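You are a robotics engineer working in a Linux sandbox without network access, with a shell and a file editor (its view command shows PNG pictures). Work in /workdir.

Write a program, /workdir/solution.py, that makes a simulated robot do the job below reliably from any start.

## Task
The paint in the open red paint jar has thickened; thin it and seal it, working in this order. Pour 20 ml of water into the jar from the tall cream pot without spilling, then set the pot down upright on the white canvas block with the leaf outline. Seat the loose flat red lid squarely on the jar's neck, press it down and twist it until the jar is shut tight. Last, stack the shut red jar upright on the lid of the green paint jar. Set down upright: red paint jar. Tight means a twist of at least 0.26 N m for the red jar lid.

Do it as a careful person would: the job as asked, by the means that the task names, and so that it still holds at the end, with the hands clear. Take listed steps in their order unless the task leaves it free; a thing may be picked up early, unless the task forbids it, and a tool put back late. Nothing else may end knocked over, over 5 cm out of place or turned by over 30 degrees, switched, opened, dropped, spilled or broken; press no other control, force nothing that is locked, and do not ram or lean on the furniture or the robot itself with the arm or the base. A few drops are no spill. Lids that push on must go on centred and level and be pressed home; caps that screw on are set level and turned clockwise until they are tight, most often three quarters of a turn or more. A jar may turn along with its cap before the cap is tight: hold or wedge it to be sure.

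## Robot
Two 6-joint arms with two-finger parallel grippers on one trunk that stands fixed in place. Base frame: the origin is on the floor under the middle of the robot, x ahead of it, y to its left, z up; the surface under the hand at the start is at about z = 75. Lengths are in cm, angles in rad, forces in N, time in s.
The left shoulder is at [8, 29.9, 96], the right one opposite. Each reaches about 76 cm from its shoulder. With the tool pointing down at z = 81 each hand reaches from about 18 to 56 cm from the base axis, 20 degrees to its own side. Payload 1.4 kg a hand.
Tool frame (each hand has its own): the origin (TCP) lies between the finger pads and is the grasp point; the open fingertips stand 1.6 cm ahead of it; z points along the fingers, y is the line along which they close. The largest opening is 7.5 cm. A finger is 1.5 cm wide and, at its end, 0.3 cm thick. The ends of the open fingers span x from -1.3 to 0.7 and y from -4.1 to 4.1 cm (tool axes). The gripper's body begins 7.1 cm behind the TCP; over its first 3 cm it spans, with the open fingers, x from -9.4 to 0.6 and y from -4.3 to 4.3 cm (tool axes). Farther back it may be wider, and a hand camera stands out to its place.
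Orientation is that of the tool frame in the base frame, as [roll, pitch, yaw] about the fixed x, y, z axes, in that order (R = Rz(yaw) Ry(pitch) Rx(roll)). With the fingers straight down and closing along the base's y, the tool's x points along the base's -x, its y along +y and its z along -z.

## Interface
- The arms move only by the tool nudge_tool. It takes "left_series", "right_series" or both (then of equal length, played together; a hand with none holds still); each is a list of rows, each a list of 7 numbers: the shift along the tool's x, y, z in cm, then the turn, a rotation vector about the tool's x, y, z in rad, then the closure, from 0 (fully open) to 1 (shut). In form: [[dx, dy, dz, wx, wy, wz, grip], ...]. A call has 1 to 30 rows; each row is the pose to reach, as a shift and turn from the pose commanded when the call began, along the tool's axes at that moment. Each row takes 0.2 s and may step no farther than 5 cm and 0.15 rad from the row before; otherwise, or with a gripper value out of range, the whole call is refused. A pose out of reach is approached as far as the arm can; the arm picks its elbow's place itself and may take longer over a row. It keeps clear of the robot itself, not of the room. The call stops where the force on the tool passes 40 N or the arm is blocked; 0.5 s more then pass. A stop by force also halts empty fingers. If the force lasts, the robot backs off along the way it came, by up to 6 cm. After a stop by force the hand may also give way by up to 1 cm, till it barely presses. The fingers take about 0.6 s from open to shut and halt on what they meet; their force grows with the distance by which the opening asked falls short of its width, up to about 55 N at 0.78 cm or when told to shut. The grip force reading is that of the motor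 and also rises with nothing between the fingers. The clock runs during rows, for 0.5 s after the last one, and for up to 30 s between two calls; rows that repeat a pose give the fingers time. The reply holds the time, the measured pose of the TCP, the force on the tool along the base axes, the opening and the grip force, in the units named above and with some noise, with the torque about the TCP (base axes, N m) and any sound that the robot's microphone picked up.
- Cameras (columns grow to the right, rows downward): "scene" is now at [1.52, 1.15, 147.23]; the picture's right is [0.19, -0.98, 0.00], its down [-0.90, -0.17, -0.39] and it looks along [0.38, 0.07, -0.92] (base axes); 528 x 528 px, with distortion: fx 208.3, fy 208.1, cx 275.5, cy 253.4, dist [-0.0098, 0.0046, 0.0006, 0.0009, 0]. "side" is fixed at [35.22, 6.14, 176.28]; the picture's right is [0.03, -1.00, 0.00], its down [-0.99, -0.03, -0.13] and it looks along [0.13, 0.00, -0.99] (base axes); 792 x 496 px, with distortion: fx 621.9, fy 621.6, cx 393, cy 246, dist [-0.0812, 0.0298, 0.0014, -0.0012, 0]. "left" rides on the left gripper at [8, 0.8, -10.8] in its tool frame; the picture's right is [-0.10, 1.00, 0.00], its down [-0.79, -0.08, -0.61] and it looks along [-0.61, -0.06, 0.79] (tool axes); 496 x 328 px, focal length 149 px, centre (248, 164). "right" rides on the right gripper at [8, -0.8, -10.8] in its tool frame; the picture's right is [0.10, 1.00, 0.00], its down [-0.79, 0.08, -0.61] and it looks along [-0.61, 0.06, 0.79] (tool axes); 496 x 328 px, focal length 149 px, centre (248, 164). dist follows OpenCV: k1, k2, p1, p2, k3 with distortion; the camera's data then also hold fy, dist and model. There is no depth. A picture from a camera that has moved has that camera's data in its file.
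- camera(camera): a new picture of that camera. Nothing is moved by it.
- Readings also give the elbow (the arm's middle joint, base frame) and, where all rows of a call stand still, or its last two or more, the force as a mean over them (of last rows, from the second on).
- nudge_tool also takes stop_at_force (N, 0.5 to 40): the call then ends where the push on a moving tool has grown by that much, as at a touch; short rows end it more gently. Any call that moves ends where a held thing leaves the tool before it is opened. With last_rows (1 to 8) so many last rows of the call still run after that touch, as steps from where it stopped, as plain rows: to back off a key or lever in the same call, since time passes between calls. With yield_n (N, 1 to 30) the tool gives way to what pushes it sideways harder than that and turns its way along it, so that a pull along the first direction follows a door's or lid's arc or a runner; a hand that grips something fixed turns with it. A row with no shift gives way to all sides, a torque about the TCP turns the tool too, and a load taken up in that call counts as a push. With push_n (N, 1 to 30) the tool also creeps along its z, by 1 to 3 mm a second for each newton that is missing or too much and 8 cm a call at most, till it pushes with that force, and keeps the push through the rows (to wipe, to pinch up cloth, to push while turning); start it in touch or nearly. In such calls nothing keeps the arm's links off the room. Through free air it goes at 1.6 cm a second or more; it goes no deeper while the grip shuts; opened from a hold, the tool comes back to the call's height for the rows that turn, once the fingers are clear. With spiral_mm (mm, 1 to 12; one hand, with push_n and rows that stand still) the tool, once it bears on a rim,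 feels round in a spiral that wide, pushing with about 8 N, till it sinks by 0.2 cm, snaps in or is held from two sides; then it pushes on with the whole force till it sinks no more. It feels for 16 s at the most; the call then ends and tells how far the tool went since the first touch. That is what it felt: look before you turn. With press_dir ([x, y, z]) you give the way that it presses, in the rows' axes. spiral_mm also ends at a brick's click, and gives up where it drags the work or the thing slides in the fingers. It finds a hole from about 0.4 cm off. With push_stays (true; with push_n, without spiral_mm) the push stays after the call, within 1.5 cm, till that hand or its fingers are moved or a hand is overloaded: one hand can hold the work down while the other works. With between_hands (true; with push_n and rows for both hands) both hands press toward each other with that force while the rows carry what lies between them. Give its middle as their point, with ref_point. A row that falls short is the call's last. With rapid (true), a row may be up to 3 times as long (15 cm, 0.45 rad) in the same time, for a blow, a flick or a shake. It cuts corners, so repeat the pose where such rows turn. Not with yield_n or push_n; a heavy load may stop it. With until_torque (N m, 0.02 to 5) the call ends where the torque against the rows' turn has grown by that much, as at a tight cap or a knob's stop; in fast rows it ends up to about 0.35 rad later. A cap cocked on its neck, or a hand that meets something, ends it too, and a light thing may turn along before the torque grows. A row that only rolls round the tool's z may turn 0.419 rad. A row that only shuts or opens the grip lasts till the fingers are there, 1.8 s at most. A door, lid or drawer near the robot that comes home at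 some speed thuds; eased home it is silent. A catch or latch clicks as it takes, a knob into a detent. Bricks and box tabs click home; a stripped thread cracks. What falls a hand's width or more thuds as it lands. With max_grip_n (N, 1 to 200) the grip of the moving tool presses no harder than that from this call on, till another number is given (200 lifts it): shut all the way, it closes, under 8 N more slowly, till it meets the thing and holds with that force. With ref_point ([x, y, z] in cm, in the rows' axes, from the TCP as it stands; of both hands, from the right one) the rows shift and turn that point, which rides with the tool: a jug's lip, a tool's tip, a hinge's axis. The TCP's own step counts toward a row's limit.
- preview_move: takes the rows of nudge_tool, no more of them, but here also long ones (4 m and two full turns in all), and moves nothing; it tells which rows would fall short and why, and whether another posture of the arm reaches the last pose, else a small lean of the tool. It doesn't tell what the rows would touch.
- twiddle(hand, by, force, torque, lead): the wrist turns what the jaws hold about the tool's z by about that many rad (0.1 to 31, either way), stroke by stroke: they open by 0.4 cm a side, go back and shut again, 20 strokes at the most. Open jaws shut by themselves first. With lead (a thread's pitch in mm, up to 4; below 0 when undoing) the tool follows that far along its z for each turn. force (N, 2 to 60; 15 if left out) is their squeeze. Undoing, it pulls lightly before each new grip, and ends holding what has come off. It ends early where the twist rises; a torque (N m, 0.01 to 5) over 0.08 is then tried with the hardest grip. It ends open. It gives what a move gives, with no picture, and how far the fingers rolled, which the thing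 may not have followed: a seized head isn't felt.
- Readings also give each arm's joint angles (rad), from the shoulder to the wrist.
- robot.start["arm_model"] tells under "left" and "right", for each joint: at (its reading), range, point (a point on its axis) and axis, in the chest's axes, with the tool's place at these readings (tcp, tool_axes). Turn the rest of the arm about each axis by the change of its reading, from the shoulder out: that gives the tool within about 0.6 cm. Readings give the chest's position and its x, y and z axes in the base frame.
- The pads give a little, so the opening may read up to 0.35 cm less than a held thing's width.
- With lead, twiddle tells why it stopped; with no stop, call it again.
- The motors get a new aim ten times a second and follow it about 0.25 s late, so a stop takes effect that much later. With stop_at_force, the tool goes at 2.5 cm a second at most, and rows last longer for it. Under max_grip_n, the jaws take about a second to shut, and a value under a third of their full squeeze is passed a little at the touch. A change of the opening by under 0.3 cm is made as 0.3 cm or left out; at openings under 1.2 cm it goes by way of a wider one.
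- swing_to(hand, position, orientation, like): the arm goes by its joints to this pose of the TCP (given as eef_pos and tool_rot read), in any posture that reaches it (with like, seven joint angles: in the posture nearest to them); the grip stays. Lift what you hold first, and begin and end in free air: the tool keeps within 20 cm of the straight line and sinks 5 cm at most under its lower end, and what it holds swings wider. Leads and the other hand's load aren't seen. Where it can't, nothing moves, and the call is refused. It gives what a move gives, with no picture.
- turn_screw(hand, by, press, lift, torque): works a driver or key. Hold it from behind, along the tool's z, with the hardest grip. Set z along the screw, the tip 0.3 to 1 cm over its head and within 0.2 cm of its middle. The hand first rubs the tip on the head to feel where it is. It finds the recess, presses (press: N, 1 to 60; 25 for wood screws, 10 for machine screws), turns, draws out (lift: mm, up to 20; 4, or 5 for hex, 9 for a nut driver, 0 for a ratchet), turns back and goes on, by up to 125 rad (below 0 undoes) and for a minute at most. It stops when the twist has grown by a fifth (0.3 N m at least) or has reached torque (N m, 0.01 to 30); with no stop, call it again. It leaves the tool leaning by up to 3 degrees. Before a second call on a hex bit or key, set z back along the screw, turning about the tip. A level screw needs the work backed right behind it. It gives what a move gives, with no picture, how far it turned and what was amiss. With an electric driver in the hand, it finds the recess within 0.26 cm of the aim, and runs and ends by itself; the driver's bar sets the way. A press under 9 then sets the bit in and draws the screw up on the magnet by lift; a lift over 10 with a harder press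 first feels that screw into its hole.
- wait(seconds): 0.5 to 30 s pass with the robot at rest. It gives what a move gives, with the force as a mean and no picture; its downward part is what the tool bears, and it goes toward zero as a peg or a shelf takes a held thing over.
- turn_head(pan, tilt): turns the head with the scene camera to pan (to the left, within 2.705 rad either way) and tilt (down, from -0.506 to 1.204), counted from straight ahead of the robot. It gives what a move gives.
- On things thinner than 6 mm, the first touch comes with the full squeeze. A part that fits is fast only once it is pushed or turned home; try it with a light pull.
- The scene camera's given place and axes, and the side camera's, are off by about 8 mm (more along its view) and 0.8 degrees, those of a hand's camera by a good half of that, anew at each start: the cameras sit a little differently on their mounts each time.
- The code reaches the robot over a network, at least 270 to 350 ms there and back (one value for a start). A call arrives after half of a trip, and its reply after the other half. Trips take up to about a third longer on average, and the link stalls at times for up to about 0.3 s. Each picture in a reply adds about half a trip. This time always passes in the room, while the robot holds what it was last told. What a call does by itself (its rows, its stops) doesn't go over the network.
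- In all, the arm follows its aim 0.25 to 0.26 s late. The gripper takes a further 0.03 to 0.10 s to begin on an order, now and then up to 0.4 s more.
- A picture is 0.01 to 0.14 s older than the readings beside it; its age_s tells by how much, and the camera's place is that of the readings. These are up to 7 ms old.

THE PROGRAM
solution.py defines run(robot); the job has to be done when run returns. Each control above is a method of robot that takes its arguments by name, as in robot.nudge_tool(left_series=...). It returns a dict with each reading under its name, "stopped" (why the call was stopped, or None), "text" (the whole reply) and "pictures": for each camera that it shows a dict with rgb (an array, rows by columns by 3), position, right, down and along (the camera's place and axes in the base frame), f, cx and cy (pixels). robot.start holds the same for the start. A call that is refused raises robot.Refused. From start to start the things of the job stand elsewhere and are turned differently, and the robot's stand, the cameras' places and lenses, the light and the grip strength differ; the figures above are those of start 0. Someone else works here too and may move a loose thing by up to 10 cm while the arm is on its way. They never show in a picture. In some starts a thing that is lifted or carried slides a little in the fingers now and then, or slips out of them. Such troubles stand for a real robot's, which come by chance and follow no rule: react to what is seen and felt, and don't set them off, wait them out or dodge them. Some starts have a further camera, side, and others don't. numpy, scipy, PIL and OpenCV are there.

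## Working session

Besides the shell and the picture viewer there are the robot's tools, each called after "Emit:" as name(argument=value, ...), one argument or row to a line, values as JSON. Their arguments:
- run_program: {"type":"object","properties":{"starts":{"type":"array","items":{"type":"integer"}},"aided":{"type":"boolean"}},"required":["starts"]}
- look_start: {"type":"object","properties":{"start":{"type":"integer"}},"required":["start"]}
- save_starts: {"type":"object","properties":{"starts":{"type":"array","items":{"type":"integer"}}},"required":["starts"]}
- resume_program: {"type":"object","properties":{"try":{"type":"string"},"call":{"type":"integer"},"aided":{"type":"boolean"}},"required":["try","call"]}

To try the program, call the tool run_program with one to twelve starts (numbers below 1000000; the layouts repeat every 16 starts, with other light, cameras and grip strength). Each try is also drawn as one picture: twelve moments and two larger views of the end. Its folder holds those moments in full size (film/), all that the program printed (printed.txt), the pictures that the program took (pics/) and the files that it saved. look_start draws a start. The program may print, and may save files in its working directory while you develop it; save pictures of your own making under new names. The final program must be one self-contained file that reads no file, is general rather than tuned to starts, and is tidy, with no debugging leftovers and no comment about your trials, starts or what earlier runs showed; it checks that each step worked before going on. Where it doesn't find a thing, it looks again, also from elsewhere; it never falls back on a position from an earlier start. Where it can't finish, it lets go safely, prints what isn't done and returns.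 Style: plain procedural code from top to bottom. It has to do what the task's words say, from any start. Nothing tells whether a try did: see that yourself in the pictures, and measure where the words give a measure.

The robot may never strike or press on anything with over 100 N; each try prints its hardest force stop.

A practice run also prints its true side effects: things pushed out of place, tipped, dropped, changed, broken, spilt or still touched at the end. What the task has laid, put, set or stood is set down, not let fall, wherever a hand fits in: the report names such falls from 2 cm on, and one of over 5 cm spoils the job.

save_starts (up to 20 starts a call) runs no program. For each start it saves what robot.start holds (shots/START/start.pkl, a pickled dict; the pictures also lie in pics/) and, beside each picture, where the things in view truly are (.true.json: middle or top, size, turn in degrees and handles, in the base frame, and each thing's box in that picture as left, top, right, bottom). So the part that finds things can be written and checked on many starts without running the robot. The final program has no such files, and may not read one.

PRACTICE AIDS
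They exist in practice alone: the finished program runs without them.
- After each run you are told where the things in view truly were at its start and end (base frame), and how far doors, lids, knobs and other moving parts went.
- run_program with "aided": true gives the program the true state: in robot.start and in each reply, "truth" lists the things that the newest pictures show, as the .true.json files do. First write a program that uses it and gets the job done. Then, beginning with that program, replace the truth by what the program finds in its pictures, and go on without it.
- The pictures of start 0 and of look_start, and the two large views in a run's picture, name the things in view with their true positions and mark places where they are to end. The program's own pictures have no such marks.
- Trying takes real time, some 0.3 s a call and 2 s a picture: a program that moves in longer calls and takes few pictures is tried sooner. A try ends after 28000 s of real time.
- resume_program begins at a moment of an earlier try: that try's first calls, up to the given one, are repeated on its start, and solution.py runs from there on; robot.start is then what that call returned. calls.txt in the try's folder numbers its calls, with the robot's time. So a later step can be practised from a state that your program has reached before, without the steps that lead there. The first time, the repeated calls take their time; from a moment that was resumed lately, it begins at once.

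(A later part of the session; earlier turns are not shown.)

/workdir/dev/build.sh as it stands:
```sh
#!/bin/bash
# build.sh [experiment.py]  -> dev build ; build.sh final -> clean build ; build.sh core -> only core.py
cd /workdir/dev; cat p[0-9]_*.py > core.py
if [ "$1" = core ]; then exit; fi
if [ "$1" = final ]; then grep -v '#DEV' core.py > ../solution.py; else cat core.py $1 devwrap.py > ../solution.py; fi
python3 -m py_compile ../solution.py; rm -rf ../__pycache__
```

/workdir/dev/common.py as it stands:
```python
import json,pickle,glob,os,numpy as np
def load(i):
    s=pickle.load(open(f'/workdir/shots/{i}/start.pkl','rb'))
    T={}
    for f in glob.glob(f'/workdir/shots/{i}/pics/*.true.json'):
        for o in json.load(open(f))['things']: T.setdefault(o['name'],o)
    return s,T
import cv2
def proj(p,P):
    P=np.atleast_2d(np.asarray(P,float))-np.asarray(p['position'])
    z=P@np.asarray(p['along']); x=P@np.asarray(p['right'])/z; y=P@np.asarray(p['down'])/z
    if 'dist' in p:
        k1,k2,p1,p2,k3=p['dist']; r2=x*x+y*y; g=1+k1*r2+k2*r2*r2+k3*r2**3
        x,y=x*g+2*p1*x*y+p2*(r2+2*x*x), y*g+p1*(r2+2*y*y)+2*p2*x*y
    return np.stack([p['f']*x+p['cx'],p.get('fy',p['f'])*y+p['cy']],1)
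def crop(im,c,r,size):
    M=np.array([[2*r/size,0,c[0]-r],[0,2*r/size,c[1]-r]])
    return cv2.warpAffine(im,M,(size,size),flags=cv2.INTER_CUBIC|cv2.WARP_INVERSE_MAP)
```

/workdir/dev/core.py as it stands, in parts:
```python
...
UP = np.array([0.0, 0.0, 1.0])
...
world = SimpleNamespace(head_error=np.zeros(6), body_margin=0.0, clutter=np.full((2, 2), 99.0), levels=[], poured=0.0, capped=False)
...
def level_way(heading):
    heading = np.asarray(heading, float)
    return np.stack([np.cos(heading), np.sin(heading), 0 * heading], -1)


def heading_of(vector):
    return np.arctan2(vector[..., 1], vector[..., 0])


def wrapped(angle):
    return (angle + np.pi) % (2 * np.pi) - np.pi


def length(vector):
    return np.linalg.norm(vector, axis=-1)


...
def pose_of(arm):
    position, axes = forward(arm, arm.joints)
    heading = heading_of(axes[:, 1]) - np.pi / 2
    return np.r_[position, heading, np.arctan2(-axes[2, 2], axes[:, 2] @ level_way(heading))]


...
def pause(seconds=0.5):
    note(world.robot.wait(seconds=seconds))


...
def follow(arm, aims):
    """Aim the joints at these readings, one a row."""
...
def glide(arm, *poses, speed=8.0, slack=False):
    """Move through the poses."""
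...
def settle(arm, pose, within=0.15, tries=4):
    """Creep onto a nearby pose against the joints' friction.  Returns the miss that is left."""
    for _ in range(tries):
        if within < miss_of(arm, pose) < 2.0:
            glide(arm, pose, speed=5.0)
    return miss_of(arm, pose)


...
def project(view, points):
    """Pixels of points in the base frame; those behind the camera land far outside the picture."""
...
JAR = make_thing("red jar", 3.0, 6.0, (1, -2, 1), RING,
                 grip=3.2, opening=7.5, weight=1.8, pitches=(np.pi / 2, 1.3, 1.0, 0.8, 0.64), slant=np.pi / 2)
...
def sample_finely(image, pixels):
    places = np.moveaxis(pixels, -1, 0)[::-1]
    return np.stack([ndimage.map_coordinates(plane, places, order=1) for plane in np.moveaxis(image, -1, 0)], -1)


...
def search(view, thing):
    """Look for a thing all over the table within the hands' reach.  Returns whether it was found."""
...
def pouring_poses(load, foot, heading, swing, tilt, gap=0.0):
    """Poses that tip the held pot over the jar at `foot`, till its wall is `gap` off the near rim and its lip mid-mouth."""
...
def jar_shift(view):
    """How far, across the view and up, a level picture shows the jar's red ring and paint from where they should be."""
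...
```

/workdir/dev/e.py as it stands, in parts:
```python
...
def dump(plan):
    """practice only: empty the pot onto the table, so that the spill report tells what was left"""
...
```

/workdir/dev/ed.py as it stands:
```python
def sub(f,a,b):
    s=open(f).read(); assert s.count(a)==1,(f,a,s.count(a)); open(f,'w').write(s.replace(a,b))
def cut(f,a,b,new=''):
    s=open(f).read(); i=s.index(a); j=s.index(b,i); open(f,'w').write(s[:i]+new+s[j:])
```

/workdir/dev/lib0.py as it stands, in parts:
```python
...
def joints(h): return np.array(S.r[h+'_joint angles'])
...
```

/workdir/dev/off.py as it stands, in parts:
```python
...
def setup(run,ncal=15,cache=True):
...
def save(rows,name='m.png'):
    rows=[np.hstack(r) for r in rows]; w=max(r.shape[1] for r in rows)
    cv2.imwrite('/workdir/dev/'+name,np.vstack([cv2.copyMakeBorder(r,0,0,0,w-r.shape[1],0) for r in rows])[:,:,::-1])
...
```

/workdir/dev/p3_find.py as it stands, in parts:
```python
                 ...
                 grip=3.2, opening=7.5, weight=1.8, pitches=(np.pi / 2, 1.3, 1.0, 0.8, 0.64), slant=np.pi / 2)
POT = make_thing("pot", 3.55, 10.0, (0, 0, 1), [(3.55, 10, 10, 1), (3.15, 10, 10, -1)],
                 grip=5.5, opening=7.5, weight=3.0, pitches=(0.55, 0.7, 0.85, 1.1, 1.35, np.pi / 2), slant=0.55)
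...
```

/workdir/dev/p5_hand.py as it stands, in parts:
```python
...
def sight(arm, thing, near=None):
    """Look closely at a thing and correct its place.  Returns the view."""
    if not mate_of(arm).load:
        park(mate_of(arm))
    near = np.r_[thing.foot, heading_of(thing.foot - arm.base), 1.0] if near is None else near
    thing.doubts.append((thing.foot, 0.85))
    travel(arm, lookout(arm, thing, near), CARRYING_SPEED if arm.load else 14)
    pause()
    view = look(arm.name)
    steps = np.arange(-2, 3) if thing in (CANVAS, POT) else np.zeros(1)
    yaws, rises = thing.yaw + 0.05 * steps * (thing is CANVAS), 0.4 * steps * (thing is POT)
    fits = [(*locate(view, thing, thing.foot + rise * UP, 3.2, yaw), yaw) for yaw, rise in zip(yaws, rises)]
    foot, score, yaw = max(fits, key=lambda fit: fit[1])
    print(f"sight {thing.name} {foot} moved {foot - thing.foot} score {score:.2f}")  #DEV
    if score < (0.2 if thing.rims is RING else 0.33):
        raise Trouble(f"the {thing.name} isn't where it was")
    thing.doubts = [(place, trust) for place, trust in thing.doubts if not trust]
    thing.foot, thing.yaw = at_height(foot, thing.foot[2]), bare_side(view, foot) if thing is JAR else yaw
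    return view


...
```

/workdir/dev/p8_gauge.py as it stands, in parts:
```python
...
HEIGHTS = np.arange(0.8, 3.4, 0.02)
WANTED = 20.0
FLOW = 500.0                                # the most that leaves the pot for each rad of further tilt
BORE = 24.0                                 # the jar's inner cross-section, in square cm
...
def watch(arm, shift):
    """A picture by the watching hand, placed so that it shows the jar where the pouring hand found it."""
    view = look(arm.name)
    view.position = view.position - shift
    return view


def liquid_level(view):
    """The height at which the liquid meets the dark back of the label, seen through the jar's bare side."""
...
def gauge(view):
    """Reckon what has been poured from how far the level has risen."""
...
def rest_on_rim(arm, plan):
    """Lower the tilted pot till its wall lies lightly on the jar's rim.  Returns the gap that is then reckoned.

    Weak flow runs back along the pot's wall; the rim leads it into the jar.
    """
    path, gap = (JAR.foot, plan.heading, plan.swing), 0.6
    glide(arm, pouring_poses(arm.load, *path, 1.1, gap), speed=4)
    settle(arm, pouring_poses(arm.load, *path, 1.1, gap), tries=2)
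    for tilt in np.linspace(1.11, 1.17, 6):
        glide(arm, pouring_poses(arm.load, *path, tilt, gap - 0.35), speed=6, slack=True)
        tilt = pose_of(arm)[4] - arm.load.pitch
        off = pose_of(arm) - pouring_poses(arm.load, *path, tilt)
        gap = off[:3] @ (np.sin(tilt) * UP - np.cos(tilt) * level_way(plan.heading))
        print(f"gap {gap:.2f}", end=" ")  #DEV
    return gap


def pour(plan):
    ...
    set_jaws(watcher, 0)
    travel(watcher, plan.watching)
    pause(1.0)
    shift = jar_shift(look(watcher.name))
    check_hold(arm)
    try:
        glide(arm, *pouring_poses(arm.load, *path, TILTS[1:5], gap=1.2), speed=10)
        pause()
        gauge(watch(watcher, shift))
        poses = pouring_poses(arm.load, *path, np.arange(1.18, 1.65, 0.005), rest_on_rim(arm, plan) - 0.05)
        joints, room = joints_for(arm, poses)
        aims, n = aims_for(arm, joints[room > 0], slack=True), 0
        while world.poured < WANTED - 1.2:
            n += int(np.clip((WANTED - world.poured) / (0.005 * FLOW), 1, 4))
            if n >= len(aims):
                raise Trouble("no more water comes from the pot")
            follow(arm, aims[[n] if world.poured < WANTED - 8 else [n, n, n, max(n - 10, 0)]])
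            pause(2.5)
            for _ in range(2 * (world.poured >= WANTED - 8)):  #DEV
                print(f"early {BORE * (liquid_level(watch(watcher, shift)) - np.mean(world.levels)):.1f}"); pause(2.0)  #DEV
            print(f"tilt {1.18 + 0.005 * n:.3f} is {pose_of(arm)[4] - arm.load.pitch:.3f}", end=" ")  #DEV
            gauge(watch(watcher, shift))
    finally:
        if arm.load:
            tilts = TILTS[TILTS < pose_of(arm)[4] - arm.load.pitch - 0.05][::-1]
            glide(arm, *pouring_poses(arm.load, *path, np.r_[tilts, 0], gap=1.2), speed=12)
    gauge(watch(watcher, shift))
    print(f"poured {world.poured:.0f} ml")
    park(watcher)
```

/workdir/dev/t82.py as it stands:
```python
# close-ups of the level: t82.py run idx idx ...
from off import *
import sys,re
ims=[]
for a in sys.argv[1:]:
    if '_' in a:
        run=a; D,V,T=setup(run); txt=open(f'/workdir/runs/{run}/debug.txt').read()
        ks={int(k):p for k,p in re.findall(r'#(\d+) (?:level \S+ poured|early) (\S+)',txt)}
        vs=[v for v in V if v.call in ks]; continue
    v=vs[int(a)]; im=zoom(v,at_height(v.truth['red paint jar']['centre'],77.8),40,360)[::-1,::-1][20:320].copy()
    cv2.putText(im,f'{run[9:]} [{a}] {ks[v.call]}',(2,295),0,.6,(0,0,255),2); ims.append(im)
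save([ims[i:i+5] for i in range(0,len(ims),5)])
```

```bash
cd /workdir/dev && python3 - <<'EOF'
from ed import *
cut('p8_gauge.py','''            follow(arm, aims[[n] if''','''    finally:''','''            follow(arm, aims[n:n + 1])
            pause(2.5)
            print(f"tilt {1.18 + 0.005 * n:.3f} is {pose_of(arm)[4] - arm.load.pitch:.3f}", end=" ")  #DEV
            gauge(watch(watcher, shift))
            if world.poured >= ENOUGH:
                pause(4.0)                  # liquid that still moves reads too high
                gauge(watch(watcher, shift))
''')
sub('p8_gauge.py','while world.poured < WANTED - 1.2:','while world.poured < ENOUGH:')
sub('p8_gauge.py','''WANTED = 20.0
''','''WANTED, ENOUGH = 20.0, 18.5                 # the last step of the tilt brings up to a few ml
''')
sub('p8_gauge.py','''    gauge(watch(watcher, shift))
    print(f"poured {world.poured:.0f} ml")''','''    print(f"poured {world.poured:.0f} ml")
    print(f"early {BORE * (liquid_level(watch(watcher, shift)) - np.mean(world.levels)):.1f}")  #DEV''')
sub('p8_gauge.py','''plan.swing), 0.6
    glide(arm, pouring_poses(arm.load, *path, 1.1, gap), speed=4)
    settle(arm, pouring_poses(arm.load, *path, 1.1, gap), tries=2)
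    for tilt in np.linspace(1.11, 1.17, 6):''','''plan.swing), 1.0
    settle(arm, pouring_poses(arm.load, *path, 1.1, gap), tries=2)
    for tilt in np.linspace(1.11, 1.17, 8):''')
sub('p3_find.py','[(3.55, 10, 10, 1), (3.15, 10, 10, -1)]','[(3.6, 10, 10, 1), (3.2, 10, 10, -1)]')
sub('p5_hand.py','0.4 * steps * (thing is POT)','0.35 * steps * (thing is POT)')
EOF
sed -n 55,110p p8_gauge.py
```

```text
def rest_on_rim(arm, plan):
    """Lower the tilted pot till its wall lies lightly on the jar's rim.  Returns the gap that is then reckoned.

    Weak flow runs back along the pot's wall; the rim leads it into the jar.
    """
    path, gap = (JAR.foot, plan.heading, plan.swing), 1.0
    settle(arm, pouring_poses(arm.load, *path, 1.1, gap), tries=2)
    for tilt in np.linspace(1.11, 1.17, 8):
        glide(arm, pouring_poses(arm.load, *path, tilt, gap - 0.35), speed=6, slack=True)
        tilt = pose_of(arm)[4] - arm.load.pitch
        off = pose_of(arm) - pouring_poses(arm.load, *path, tilt)
        gap = off[:3] @ (np.sin(tilt) * UP - np.cos(tilt) * level_way(plan.heading))
        print(f"gap {gap:.2f}", end=" ")  #DEV
    return gap


def pour(plan):
    """Tip the held pot step by step till the level in the jar has risen by 20 ml."""
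    arm, watcher = plan.pourer, mate_of(plan.pourer)
    path = (JAR.foot, plan.heading, plan.swing)
    travel(arm, pouring_poses(arm.load, *path, 0, gap=1.2), CARRYING_SPEED)
    set_jaws(watcher, 0)
    travel(watcher, plan.watching)
    pause(1.0)
    shift = jar_shift(look(watcher.name))
    check_hold(arm)
    try:
        glide(arm, *pouring_poses(arm.load, *path, TILTS[1:5], gap=1.2), speed=10)
        pause()
        gauge(watch(watcher, shift))
        poses = pouring_poses(arm.load, *path, np.arange(1.18, 1.65, 0.005), rest_on_rim(arm, plan) - 0.05)
        joints, room = joints_for(arm, poses)
        aims, n = aims_for(arm, joints[room > 0], slack=True), 0
        while world.poured < ENOUGH:
            n += int(np.clip((WANTED - world.poured) / (0.005 * FLOW), 1, 4))
            if n >= len(aims):
                raise Trouble("no more water comes from the pot")
            follow(arm, aims[n:n + 1])
            pause(2.5)
            print(f"tilt {1.18 + 0.005 * n:.3f} is {pose_of(arm)[4] - arm.load.pitch:.3f}", end=" ")  #DEV
            gauge(watch(watcher, shift))
            if world.poured >= ENOUGH:
                pause(4.0)                  # liquid that still moves reads too high
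                gauge(watch(watcher, shift))
    finally:
        if arm.load:
            tilts = TILTS[TILTS < pose_of(arm)[4] - arm.load.pitch - 0.05][::-1]
            glide(arm, *pouring_poses(arm.load, *path, np.r_[tilts, 0], gap=1.2), speed=12)
    print(f"poured {world.poured:.0f} ml")
    print(f"early {BORE * (liquid_level(watch(watcher, shift)) - np.mean(world.levels)):.1f}")  #DEV
    park(watcher)
```

```bash
cd /workdir/dev && ./build.sh x0.py && python3 sim.py 0 1 13 2>&1 | tail -8
```

```text
  File "/workdir/dev/core.py", line 1310, in pour
    print(f"early {BORE * (liquid_level(watch(watcher, shift)) - np.mean(world.levels)):.1f}")  #DEV
                           ~~~~~~~~~~~~^^^^^^^^^^^^^^^^^^^^^^^
  File "/workdir/dev/core.py", line 1245, in liquid_level
    glow = sample_finely(view.rgb.astype(np.float32), project(view, wall)) @ (2, -1, 0)
                         ^^^^^^^^
AttributeError: 'types.SimpleNamespace' object has no attribute 'rgb'
 lid[37.  -1.3] jar[37.1  8.5] pot[ 40.4 -11.2] jar[58.  -9.3] vas[ 34.2 -31.2]
```

Emit:
run_program(
  starts=[401,413,412,405,411,414,415,400,402,403,404,406],
  aided=true,
)

```text
start 401: the program ran to its end; ended at 612 s after 302 calls; force stops 0; side effects: none; picture: runs/059_start401/film.png
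truly, at the start (base frame, cm): brush pot middle [30.3, -20.0, 80.0], turned -130.0 degrees; red paint jar middle [41.3, -1.4, 78.0], turned 88.0 degrees; leaf canvas block middle [18.9, -45.2, 75.8], turned -121.0 degrees; green paint jar middle [37.4, -27.5, 78.0], turned -90.0 degrees; green jar lid middle [37.4, -27.5, 80.6], turned -90.0 degrees; yellow jar lid middle [43.6, -35.4, 80.6], turned -81.0 degrees; yellow paint jar middle [43.6, -35.4, 78.0], turned -81.0 degrees; red jar lid middle [28.2, -7.0, 75.7], turned 135.0 degrees; juice cup middle [37.2, -59.9, 79.9], turned 135.0 degrees
truly, at the end (base frame, cm): brush pot middle [18.4, -48.3, 81.6], turned -178.0 degrees; red paint jar middle [37.2, -27.5, 84.3], turned -178.0 degrees; leaf canvas block middle [18.9, -45.2, 75.8], turned -121.0 degrees; green paint jar middle [37.4, -27.5, 78.0], turned -90.0 degrees; red jar lid middle [37.2, -27.5, 87.0], turned 65.0 degrees; green jar lid middle [37.4, -27.5, 80.6], turned -90.0 degrees; juice cup middle [37.2, -59.9, 79.9], turned 135.0 degrees; yellow jar lid middle [43.6, -35.4, 80.6], turned -81.0 degrees; yellow paint jar middle [43.6, -35.4, 78.0], turned -81.0 degrees; water bottle middle [37.2, -73.4, 89.4], turned 113.0 degrees
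truly, parts that move: bottle side tripod leg turns from 0 (shut) to 72 (open) degrees: -0 at the start, -0 to -0 on the way, -0 at the end; front tripod leg turns from 0 (shut) to 72 (open) degrees: -0 at the start, -0 to -0 on the way, -0 at the end; back tripod leg turns from 0 (shut) to 72 (open) degrees: -0 at the start, -0 to -0 on the way, -0 at the end
#142 poured 20 ml
#286 the lid is tight: 0.82 N m read
#302 done

start 413: the program ran to its end; ended at 624 s after 314 calls; force stops 0; side effects: none; picture: runs/059_start413/film.png
truly, at the start (base frame, cm): brush pot middle [40.4, -11.2, 80.0], turned -41.0 degrees; red paint jar middle [37.1, 8.5, 78.0], turned -173.0 degrees; leaf canvas block middle [34.2, -31.2, 75.8], turned 76.0 degrees; green paint jar middle [58.0, -9.3, 78.0], turned -45.0 degrees; red jar lid middle [37.0, -1.3, 75.7], turned 180.0 degrees; green jar lid middle [58.0, -9.3, 80.6], turned -45.0 degrees; yellow jar lid middle [68.0, -10.5, 80.6], turned -36.0 degrees
truly, at the end (base frame, cm): brush pot middle [34.6, -31.5, 81.6], turned -61.0 degrees; red paint jar middle [58.4, -9.2, 84.3], turned -15.0 degrees; leaf canvas block middle [34.2, -31.2, 75.8], turned 76.0 degrees; green paint jar middle [58.0, -9.3, 78.0], turned -45.0 degrees; sponge middle [58.0, 57.0, 76.6]
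truly, parts that move: bottle side tripod leg turns from 0 (shut) to 72 (open) degrees: -0 at the start, -0 to -0 on the way, -0 at the end
#142 poured 21 ml
#274 the lid is tight: 0.89 N m read
#314 done

start 412: the program ran to its end; ended at 760 s after 400 calls; force stops 0; side effects: none; picture: runs/059_start412/film.png
truly, at the start (base frame, cm): brush pot middle [31.9, -29.8, 80.0], turned 38.0 degrees; red paint jar middle [46.6, -4.5, 78.0], turned 93.0 degrees; leaf canvas block middle [20.4, -44.3, 75.8], turned -178.0 degrees; green paint jar middle [42.8, -32.2, 78.0], turned -90.0 degrees; green jar lid middle [42.8, -32.2, 80.6], turned -90.0 degrees; red jar lid middle [33.6, -11.7, 75.7], turned 135.0 degrees; yellow jar lid middle [49.0, -40.1, 80.6], turned -81.0 degrees; yellow paint jar middle [49.0, -40.1, 78.0], turned -81.0 degrees; juice cup middle [30.2, -59.9, 79.9], turned 135.0 degrees
truly, at the end (base frame, cm): brush pot middle [23.0, -45.7, 81.6], turned -111.0 degrees; red paint jar middle [42.8, -32.3, 84.3], turned -44.0 degrees; leaf canvas block middle [20.4, -44.4, 75.8], turned -178.0 degrees; green paint jar middle [42.8, -32.2, 78.0], turned -90.0 degrees; red jar lid middle [42.8, -32.3, 87.0], turned -85.0 degrees; juice cup middle [30.2, -59.9, 79.9], turned 135.0 degrees; green jar lid middle [42.8, -32.2, 80.6], turned -90.0 degrees; green bottle cap middle [30.2, -73.4, 103.3], turned 113.0 degrees; yellow jar lid middle [49.0, -40.1, 80.6], turned -81.0 degrees; water bottle middle [30.2, -73.4, 89.4], turned 113.0 degrees; yellow paint jar middle [49.0, -40.1, 78.0], turned -81.0 degrees
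truly, parts that move: bottle side tripod leg turns from 0 (shut) to 72 (open) degrees: -0 at the start, -0 to -0 on the way, -0 at the end; camera swivel turns from -90 (shut) to 90 (open) degrees: -0 at the start, -0 to -0 on the way, -0 at the end; camera head turns from -30 (shut) to 30 (open) degrees: -0 at the start, -0 to -0 on the way, -0 at the end
#148 poured 21 ml
#384 the lid is tight: 0.71 N m read
#400 done

start 405: the program ran to its end; ended at 554 s after 265 calls; force stops 0; side effects: none; picture: runs/059_start405/film.png
truly, at the start (base frame, cm): brush pot middle [43.2, -9.7, 80.0], turned 160.0 degrees; red paint jar middle [46.5, 13.8, 78.0], turned -79.0 degrees; leaf canvas block middle [49.4, -25.4, 75.8], turned -2.0 degrees; green paint jar middle [67.8, -3.0, 78.0], turned -45.0 degrees; red jar lid middle [46.8, 5.0, 75.7], turned 180.0 degrees
truly, at the end (base frame, cm): brush pot middle [49.0, -24.3, 81.6], turned 159.0 degrees; red paint jar middle [67.7, -3.3, 84.3], turned 165.0 degrees; leaf canvas block middle [49.4, -25.4, 75.8], turned -2.0 degrees; green paint jar middle [67.8, -3.0, 78.0], turned -45.0 degrees; sponge middle [58.0, 52.0, 76.6]
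truly, parts that move: bottle side tripod leg turns from 0 (shut) to 72 (open) degrees: -0 at the start, -0 to -0 on the way, -0 at the end
#102 poured 27 ml
#104 the level shows 27 ml instead of 20 ml
#229 the lid is tight: 0.78 N m read
#265 done

start 411: the program ran to its end; ended at 681 s after 347 calls; force stops 0; side effects: none; picture: runs/059_start411/film.png
truly, at the start (base frame, cm): brush pot middle [41.6, 1.4, 80.0], turned -5.0 degrees; red paint jar middle [45.4, 32.7, 78.0], turned -100.0 degrees; leaf canvas block middle [40.0, -12.0, 75.8], turned -172.0 degrees; green paint jar middle [58.0, 19.4, 78.0], turned -45.0 degrees; red jar lid middle [37.0, 27.4, 75.7], turned -180.0 degrees; juice cup middle [68.6, -21.0, 79.9], turned 180.0 degrees; green jar lid middle [58.0, 19.4, 80.6], turned -45.0 degrees; water bottle middle [78.2, -30.6, 89.4], turned 158.0 degrees; green bottle cap middle [78.2, -30.6, 103.3], turned 158.0 degrees; yellow jar lid middle [68.0, 18.2, 80.6], turned -36.0 degrees; bottle side tripod leg middle [77.2, -48.8, 76.3], turned to -0.0 degrees (shut 0.0, open 72.0); sponge middle [58.0, 57.0, 76.6]
truly, at the end (base frame, cm): brush pot middle [40.3, -11.9, 81.6], turned -79.0 degrees; red paint jar middle [57.9, 19.7, 84.3], turned -87.0 degrees; leaf canvas block middle [40.0, -12.0, 75.8], turned -172.0 degrees; green paint jar middle [58.0, 19.4, 78.0], turned -45.0 degrees; sponge middle [58.0, 57.0, 76.6]
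truly, parts that move: bottle side tripod leg turns from 0 (shut) to 72 (open) degrees: -0 at the start, -0 to -0 on the way, -0 at the end; ink pad lid turns from 0 (shut) to 175 (open) degrees: 175 at the start, 175 to 175 on the way, 175 at the end
#182 poured 21 ml
#312 the lid is tight: 0.73 N m read
#347 done

start 414: the program ran to its end; ended at 802 s after 406 calls; force stops 0; side effects: none; picture: runs/059_start414/film.png
truly, at the start (base frame, cm): brush pot middle [32.0, 7.7, 80.0], turned 104.0 degrees; red paint jar middle [43.8, 24.2, 78.0], turned -60.0 degrees; leaf canvas block middle [41.8, -18.3, 75.8], turned -36.0 degrees; green paint jar middle [53.0, 11.0, 78.0], turned -45.0 degrees; juice cup middle [63.6, -21.0, 79.9], turned 180.0 degrees; red jar lid middle [32.0, 19.0, 75.7], turned -180.0 degrees; water bottle middle [73.2, -30.6, 89.4], turned 158.0 degrees; green jar lid middle [53.0, 11.0, 80.6], turned -45.0 degrees; green bottle cap middle [73.2, -30.6, 103.3], turned 158.0 degrees; bottle side tripod leg middle [72.2, -48.8, 76.3], turned to -0.0 degrees (shut 0.0, open 72.0); camera swivel middle [75.1, -52.0, 92.4], turned to -0.0 degrees (shut -90.0, open 90.0); stick camera middle [75.1, -52.1, 83.7], turned 158.0 degrees; camera head middle [75.1, -52.0, 94.7], turned to -0.0 degrees (shut -30.0, open 30.0); yellow jar lid middle [63.0, 9.8, 80.6], turned -36.0 degrees; pink rinse cup middle [81.9, -41.0, 80.0], turned -180.0 degrees; back tripod leg middle [74.1, -56.2, 76.3], turned to -0.0 degrees (shut 0.0, open 72.0)
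truly, at the end (base frame, cm): brush pot middle [41.6, -18.2, 81.6], turned 45.0 degrees; red paint jar middle [53.0, 11.1, 84.3], turned -9.0 degrees; leaf canvas block middle [41.8, -18.3, 75.8], turned -36.0 degrees; green paint jar middle [53.0, 11.0, 78.0], turned -45.0 degrees; sponge middle [53.0, 57.0, 76.6]
truly, parts that move: bottle side tripod leg turns from 0 (shut) to 72 (open) degrees: -0 at the start, -0 to -0 on the way, -0 at the end; camera swivel turns from -90 (shut) to 90 (open) degrees: -0 at the start, -0 to -0 on the way, -0 at the end; camera head turns from -30 (shut) to 30 (open) degrees: -0 at the start, -0 to -0 on the way, -0 at the end; back tripod leg turns from 0 (shut) to 72 (open) degrees: -0 at the start, -0 to -0 on the way, -0 at the end
#161 poured 19 ml
#369 the lid is tight: 0.81 N m read
#406 done

start 415: the program ran to its end; ended at 722 s after 358 calls; force stops 0; side effects: none; picture: runs/059_start415/film.png
truly, at the start (base frame, cm): brush pot middle [40.3, -5.9, 80.0], turned 102.0 degrees; red paint jar middle [48.9, 38.1, 78.0], turned -134.0 degrees; leaf canvas block middle [46.4, -21.8, 75.8], turned 88.0 degrees; green paint jar middle [58.0, 11.4, 78.0], turned -45.0 degrees; red jar lid middle [37.0, 19.4, 75.7], turned -180.0 degrees; juice cup middle [68.6, -16.0, 79.9], turned 180.0 degrees; water bottle middle [78.2, -25.6, 89.4], turned 158.0 degrees; green jar lid middle [58.0, 11.4, 80.6], turned -45.0 degrees; green bottle cap middle [78.2, -25.6, 103.3], turned 158.0 degrees; bottle side tripod leg middle [77.2, -43.8, 76.3], turned to -0.0 degrees (shut 0.0, open 72.0); camera swivel middle [80.1, -47.0, 92.4], turned to -0.0 degrees (shut -90.0, open 90.0); stick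 camera middle [80.1, -47.1, 83.7], turned 158.0 degrees; camera head middle [80.1, -47.0, 94.7], turned to -0.0 degrees (shut -30.0, open 30.0); framed basket painting middle [65.7, -64.2, 101.9], turned 144.0 degrees
truly, at the end (base frame, cm): brush pot middle [47.3, -21.7, 81.6], turned 53.0 degrees; red paint jar middle [58.3, 11.5, 84.3], turned 126.0 degrees; leaf canvas block middle [46.4, -21.8, 75.8], turned 88.0 degrees; green paint jar middle [58.0, 11.4, 78.0], turned -45.0 degrees
truly, parts that move: bottle side tripod leg turns from 0 (shut) to 72 (open) degrees: -0 at the start, -0 to -0 on the way, -0 at the end; camera swivel turns from -90 (shut) to 90 (open) degrees: -0 at the start, -0 to -0 on the way, -0 at the end; camera head turns from -30 (shut) to 30 (open) degrees: -0 at the start, -0 to -0 on the way, -0 at the end; ink pad lid turns from 0 (shut) to 175 (open) degrees: 175 at the start, 175 to 175 on the way, 175 at the end
#187 poured 19 ml
#317 the lid is tight: 0.62 N m read
#358 done

start 400: the program ran to its end; ended at 695 s after 345 calls; force stops 0; side effects: none; picture: runs/059_start400/film.png
truly, at the start (base frame, cm): brush pot middle [50.1, 9.2, 80.0], turned -2.0 degrees; red paint jar middle [53.0, 31.9, 78.0], turned -171.0 degrees; leaf canvas block middle [42.8, -15.1, 75.8], turned 84.0 degrees; green paint jar middle [63.0, 11.8, 78.0], turned -45.0 degrees; red jar lid middle [42.0, 19.8, 75.7], turned -180.0 degrees; juice cup middle [73.6, -16.0, 79.9], turned 180.0 degrees; green jar lid middle [63.0, 11.8, 80.6], turned -45.0 degrees; water bottle middle [83.2, -25.6, 89.4], turned 158.0 degrees
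truly, at the end (base frame, cm): brush pot middle [43.7, -14.9, 81.6], turned -33.0 degrees; red paint jar middle [63.6, 11.7, 84.3], turned 1.0 degrees; leaf canvas block middle [42.8, -15.1, 75.8], turned 84.0 degrees; green paint jar middle [63.0, 11.8, 78.0], turned -45.0 degrees
#176 poured 21 ml
#309 the lid is tight: 0.76 N m read
#345 done

start 402: the program ran to its end; ended at 718 s after 382 calls; force stops 0; side effects: none; picture: runs/059_start402/film.png
truly, at the start (base frame, cm): brush pot middle [43.5, -4.1, 80.0], turned 79.0 degrees; red paint jar middle [46.0, 14.7, 78.0], turned -15.0 degrees; leaf canvas block middle [39.4, -16.4, 75.8], turned -179.0 degrees; green paint jar middle [61.8, -3.0, 78.0], turned -45.0 degrees; red jar lid middle [40.8, 5.0, 75.7], turned 180.0 degrees; green jar lid middle [61.8, -3.0, 80.6], turned -45.0 degrees; framed basket painting middle [60.6, -74.3, 101.9], turned 144.0 degrees
truly, at the end (base frame, cm): brush pot middle [39.2, -16.7, 81.6], turned 118.0 degrees; red paint jar middle [61.3, -3.5, 84.3], turned 176.0 degrees; leaf canvas block middle [39.4, -16.4, 75.8], turned -179.0 degrees; green paint jar middle [61.8, -3.0, 78.0], turned -45.0 degrees; sponge middle [53.0, 52.0, 76.6]
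#168 poured 20 ml
#341 the lid is tight: 0.83 N m read
#382 done

start 403: the program ran to its end; ended at 743 s after 387 calls; force stops 0; side effects: none; picture: runs/059_start403/film.png
truly, at the start (base frame, cm): brush pot middle [40.4, 2.7, 80.0], turned -126.0 degrees; red paint jar middle [38.9, 24.0, 78.0], turned 12.0 degrees; leaf canvas block middle [40.0, -16.9, 75.8], turned -168.0 degrees; green paint jar middle [59.6, 7.0, 78.0], turned -45.0 degrees; red jar lid middle [38.6, 15.0, 75.7], turned -180.0 degrees; juice cup middle [63.6, -16.0, 79.9], turned 180.0 degrees; water bottle middle [73.2, -25.6, 89.4], turned 158.0 degrees; green bottle cap middle [73.2, -25.6, 103.3], turned 158.0 degrees; bottle side tripod leg middle [72.2, -43.8, 76.3], turned to -0.0 degrees (shut 0.0, open 72.0); green jar lid middle [59.6, 7.0, 80.6], turned -45.0 degrees; camera swivel middle [75.1, -47.0, 92.4], turned to -0.0 degrees (shut -90.0, open 90.0); stick camera middle [75.1, -47.1, 83.7], turned 158.0 degrees; camera head middle [75.1, -47.0, 94.7], turned to -0.0 degrees (shut -30.0, open 30.0); back tripod leg middle [74.1, -51.2, 76.3], turned to -0.0 degrees (shut 0.0, open 72.0); table easel middle [64.8, -64.3, 95.8], turned 144.0 degrees; framed basket painting middle [60.7, -64.2, 101.9], turned 144.0 degrees
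truly, at the end (base frame, cm): brush pot middle [40.0, -16.9, 81.6], turned -144.0 degrees; red paint jar middle [58.9, 7.1, 84.3], turned -147.0 degrees; leaf canvas block middle [40.0, -16.9, 75.8], turned -168.0 degrees; green paint jar middle [59.6, 7.0, 78.0], turned -45.0 degrees; sponge middle [53.0, 62.0, 76.6]; framed basket painting middle [60.7, -64.2, 101.9], turned 144.0 degrees
truly, parts that move: bottle side tripod leg turns from 0 (shut) to 72 (open) degrees: -0 at the start, -0 to -0 on the way, -0 at the end; camera swivel turns from -90 (shut) to 90 (open) degrees: -0 at the start, -0 to -0 on the way, -0 at the end; camera head turns from -30 (shut) to 30 (open) degrees: -0 at the start, -0 to -0 on the way, -0 at the end; back tripod leg turns from 0 (shut) to 72 (open) degrees: -0 at the start, -0 to -0 on the way, -0 at the end
#167 poured 19 ml
#335 the lid is tight: 0.60 N m read
#357   [357] STOPPED stopped in row 12 (left hand): the held thing left the tool; the commanded pose is now the measured one
#357   [357] stopped in row 12 (left hand) : the held thing left the tool; the commanded pose is now the measured one
#357 the red jar slipped from the left hand
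#387 done

start 404: the program ran to its end; ended at 711 s after 347 calls; force stops 0; side effects: none; picture: runs/059_start404/film.png
truly, at the start (base frame, cm): brush pot middle [50.0, -11.3, 80.0], turned 180.0 degrees; red paint jar middle [50.8, -2.9, 78.0], turned -106.0 degrees; leaf canvas block middle [52.6, -31.5, 75.8], turned 122.0 degrees; green paint jar middle [63.0, -5.3, 78.0], turned -45.0 degrees; red jar lid middle [42.0, 2.7, 75.7], turned 180.0 degrees; green jar lid middle [63.0, -5.3, 80.6], turned -45.0 degrees
truly, at the end (base frame, cm): brush pot middle [53.9, -31.4, 81.6], turned 160.0 degrees; red paint jar middle [63.3, -5.3, 84.3], turned 98.0 degrees; leaf canvas block middle [52.6, -31.5, 75.8], turned 122.0 degrees; green paint jar middle [63.0, -5.3, 78.0], turned -45.0 degrees
truly, parts that move: bottle side tripod leg turns from 0 (shut) to 72 (open) degrees: -0 at the start, -0 to -0 on the way, -0 at the end; camera swivel turns from -90 (shut) to 90 (open) degrees: -0 at the start, -0 to -0 on the way, -0 at the end; camera head turns from -30 (shut) to 30 (open) degrees: -0 at the start, -0 to -0 on the way, -0 at the end
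#186 poured 19 ml
#311 the lid is tight: 0.67 N m read
#347 done

start 406: the program ran to its end; ended at 737 s after 389 calls; force stops 0; side effects: none; picture: runs/059_start406/film.png
truly, at the start (base frame, cm): brush pot middle [41.8, 7.5, 80.0], turned -167.0 degrees; red paint jar middle [49.6, 34.4, 78.0], turned 130.0 degrees; leaf canvas block middle [46.1, -13.1, 75.8], turned 37.0 degrees; green paint jar middle [58.0, 12.2, 78.0], turned -45.0 degrees; red jar lid middle [37.0, 20.2, 75.7], turned -180.0 degrees; juice cup middle [68.6, -21.0, 79.9], turned 180.0 degrees; water bottle middle [78.2, -30.6, 89.4], turned 158.0 degrees; green jar lid middle [58.0, 12.2, 80.6], turned -45.0 degrees; green bottle cap middle [78.2, -30.6, 103.3], turned 158.0 degrees; bottle side tripod leg middle [77.2, -48.8, 76.3], turned to -0.0 degrees (shut 0.0, open 72.0)
truly, at the end (base frame, cm): brush pot middle [46.3, -12.9, 81.6], turned 174.0 degrees; red paint jar middle [58.1, 12.0, 84.3], turned -83.0 degrees; leaf canvas block middle [46.1, -13.1, 75.8], turned 37.0 degrees; green paint jar middle [58.0, 12.2, 78.0], turned -45.0 degrees; sponge middle [58.0, 57.0, 76.6]
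truly, parts that move: bottle side tripod leg turns from 0 (shut) to 72 (open) degrees: -0 at the start, -0 to -0 on the way, -0 at the end; ink pad lid turns from 0 (shut) to 175 (open) degrees: 175 at the start, 175 to 175 on the way, 175 at the end
#155 poured 19 ml
#351 the lid is tight: 0.91 N m read
#389 done
```

```bash
cd /workdir/dev && cat > t85.py <<'EOF'
import sys,re,glob
for f in sorted(sum([glob.glob(f'../runs/{a}*/debug.txt') for a in sys.argv[1:]],[])):
    o=[]; txt=open(f).read()
    for l in txt.splitlines():
        m=re.search(r'early (\S+)',l)
        if m: o.append('end '+m[1]); continue
        m=re.search(r'level \S+ poured (\S+)',l); t=re.search(r'tilt (\S+) is (\S+)',l)
        if m and abs(float(m[1]))>0.9: o.append((f'{t[1][2:]}:' if t else '=')+m[1])
    print(f.split('/')[2][9:],'gap',re.findall(r'gap (\S+)',txt)[-1],'base',re.findall(r'level (\S+) poured',txt)[0],*o,'| touches',txt.count('touch'))
EOF
python3 t85.py 059; grep -E "ring|level" ../runs/059_start405/debug.txt | cut -c1-120; python3 t82.py 059_start405 0 1 2 3 -1
```

```text
400 gap 0.20 base 1.86 400:-1.0 440:3.4 460:4.7 480:7.9 500:12.0 515:18.4 520:20.5 =20.6 end 20.8 | touches 3
401 gap 0.32 base 1.73 360:4.0 380:7.2 400:9.2 420:13.6 430:16.4 435:17.9 440:18.5 =19.8 end 19.7 | touches 2
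402 gap -0.17 base 1.84 360:3.4 380:6.7 400:10.2 415:14.4 425:17.8 430:18.4 435:19.7 =20.2 end 21.8 | touches 12
403 gap -0.02 base 1.80 340:6.5 360:3.1 380:10.4 395:17.4 400:17.9 405:16.5 410:17.4 415:17.8 420:19.7 =19.0 end 22.9 | touches 9
404 gap -0.02 base 1.77 340:3.8 360:6.6 380:8.7 400:11.9 415:14.6 425:16.7 430:18.5 =19.2 end 19.3 | touches 3
405 gap -0.16 base 1.78 200:27.8 220:26.8 =26.6 end 0.5 | touches 2
406 gap -0.29 base 1.71 360:4.4 380:10.5 395:15.2 400:15.6 405:16.0 410:17.5 415:19.1 =18.0 420:17.1 425:17.7 430:19.0 =19.2 end 22.5 | touches 11
411 gap 0.40 base 1.79 360:10.8 375:15.6 380:10.5 395:14.6 405:14.3 415:16.7 420:17.5 425:17.6 430:17.3 435:16.9 440:20.8 =20.7 end 21.3 | touches 4
412 gap -0.01 base 1.74 320:6.0 340:7.9 360:12.5 370:13.4 380:19.0 =16.6 385:16.2 390:17.7 395:18.4 400:18.4 405:21.0 =20.9 end 22.4 | touches 16
413 gap 0.04 base 1.77 340:4.0 360:8.1 380:12.5 390:15.2 395:16.5 400:16.6 405:20.2 =21.5 end 21.9 | touches 2
414 gap -0.04 base 1.84 340:3.8 360:5.6 380:10.8 395:13.9 405:19.0 =18.8 end 18.8 | touches 13
415 gap -0.11 base 1.76 440:1.4 460:9.9 480:16.1 485:13.7 495:13.6 505:16.3 510:16.4 515:17.4 520:16.9 525:18.9 =18.9 end 21.7 | touches 2
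#78 ring 0.14 -0.20 0.36 0.55
#82 (3.3/2.9) #82 level 1.78 poured 0.0
#84 gap 0.75 #85 gap 0.43 #86 gap 0.13 #87 gap -0.13 #88 gap -0.18 #89 gap -0.17 #90 gap -0.16 #91 gap -0.16 #93 tilt 1.
#96 (3.6/3.2) #96 level 1.82 poured 0.6
#98 tilt 1.220 is 1.218 #99 (4.3/3.5) #99 level 2.91 poured 26.8
#101 (5.0/4.1) #101 level 2.91 poured 26.6
#104 the level shows 27 ml instead of 20 ml
calibration: 89 pairs of pictures agree within 0.52 px
```

View /workdir/dev/m.png

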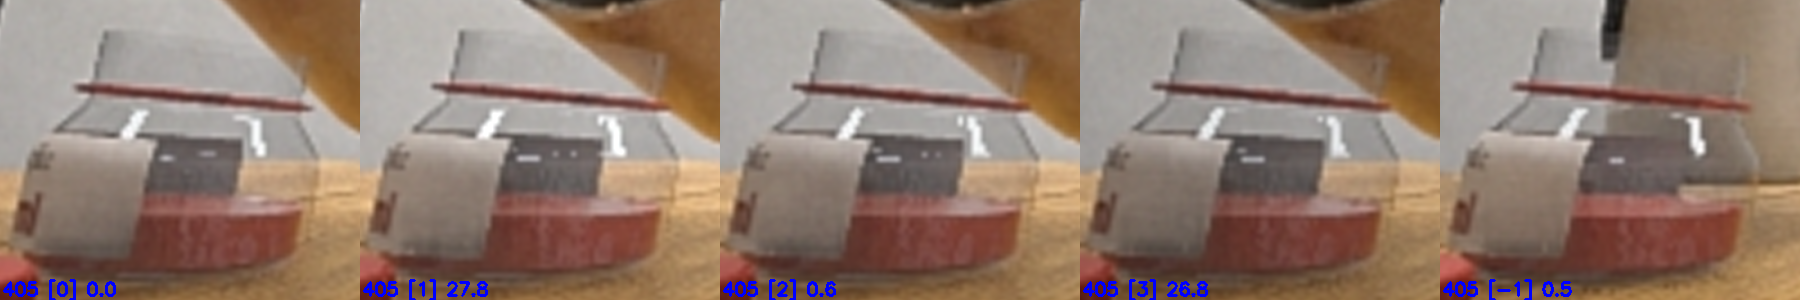

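```bash
cd /workdir/dev && grep -E "plan" ../runs/059_start405/debug.txt | cut -c1-120; cat > t86.py <<'EOF'
# cache of unrolled wall strips for all logged pours
from off import *
import sys,re,glob,io,contextlib
S={}
HH=np.arange(0.8,4.2,0.02); AA=np.linspace(-1.3,1.3,53)
for f in sorted(sum([glob.glob(f'../runs/{a}*/debug.txt') for a in sys.argv[1:]],[])):
    run=f.split('/')[2]; txt=open(f).read()
    ks={int(k):float(p) for k,p in re.findall(r'#(\d+) (?:level \S+ poured|early) (\S+)',txt)}
    if not ks: continue
    with contextlib.redirect_stdout(io.StringIO()):
        D,V,T=setup(run); k0=min(ks)
        JAR.foot=np.array([p for k,p in re.findall(r'#(\d+) sight red jar \[(.*?)\]',txt) if int(k)<k0][-1].split(),float)
        kr=[int(k) for k in re.findall(r'#(\d+) ring',txt) if int(k)<k0][-1]
        shift=jar_shift([v for v in V if v.call==kr][0])
    out=[]
    for v in V:
        if v.call in ks and len(out)<60:
            v.position=v.position-shift
            ways=level_way(heading_of(JAR.foot-v.position)+AA)
            out.append((ks[v.call],sample_finely(v.rgb.astype(np.float32),project(v,JAR.foot+2.7*ways+HH[:,None,None]*UP)).astype(np.float16)))
            off=wrapped(heading_of(v.position-JAR.foot)-np.radians(v.truth['red paint jar']['yaw']+90)); h=v.position[2]-75; d=length((v.position-JAR.foot)[:2])
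    S[run]=dict(pics=out,off=off,h=h,d=d)
pickle.dump(S,open('cache/strips.pkl','wb'))
EOF
time python3 t86.py 047 057 058 059; cat > t87.py <<'EOF'
from off import *
S=pickle.load(open('cache/strips.pkl','rb')); ims=[]
for run,s in sorted(S.items(),key=lambda e:e[1]['off']):
    im=np.vstack([cv2.resize(s['pics'][i][1][::-1].astype(np.uint8),(159,130)) for i in (0,-2)])
    cv2.putText(im,f"{run[9:]} {s['off']:.2f}",(2,255),0,.5,(0,0,255),1); im[:,0]=0; ims.append(im)
save([ims[i:i+11] for i in range(0,len(ims),11)])
EOF
python3 t87.py
```

```text
#57 plan left p0.55 [46.53 13.63 75.  ] True h -1.75 sw -0.4 side -1.05 bare -0.51
real	2m41.075s
user	3m53.497s
sys	0m3.835s
```

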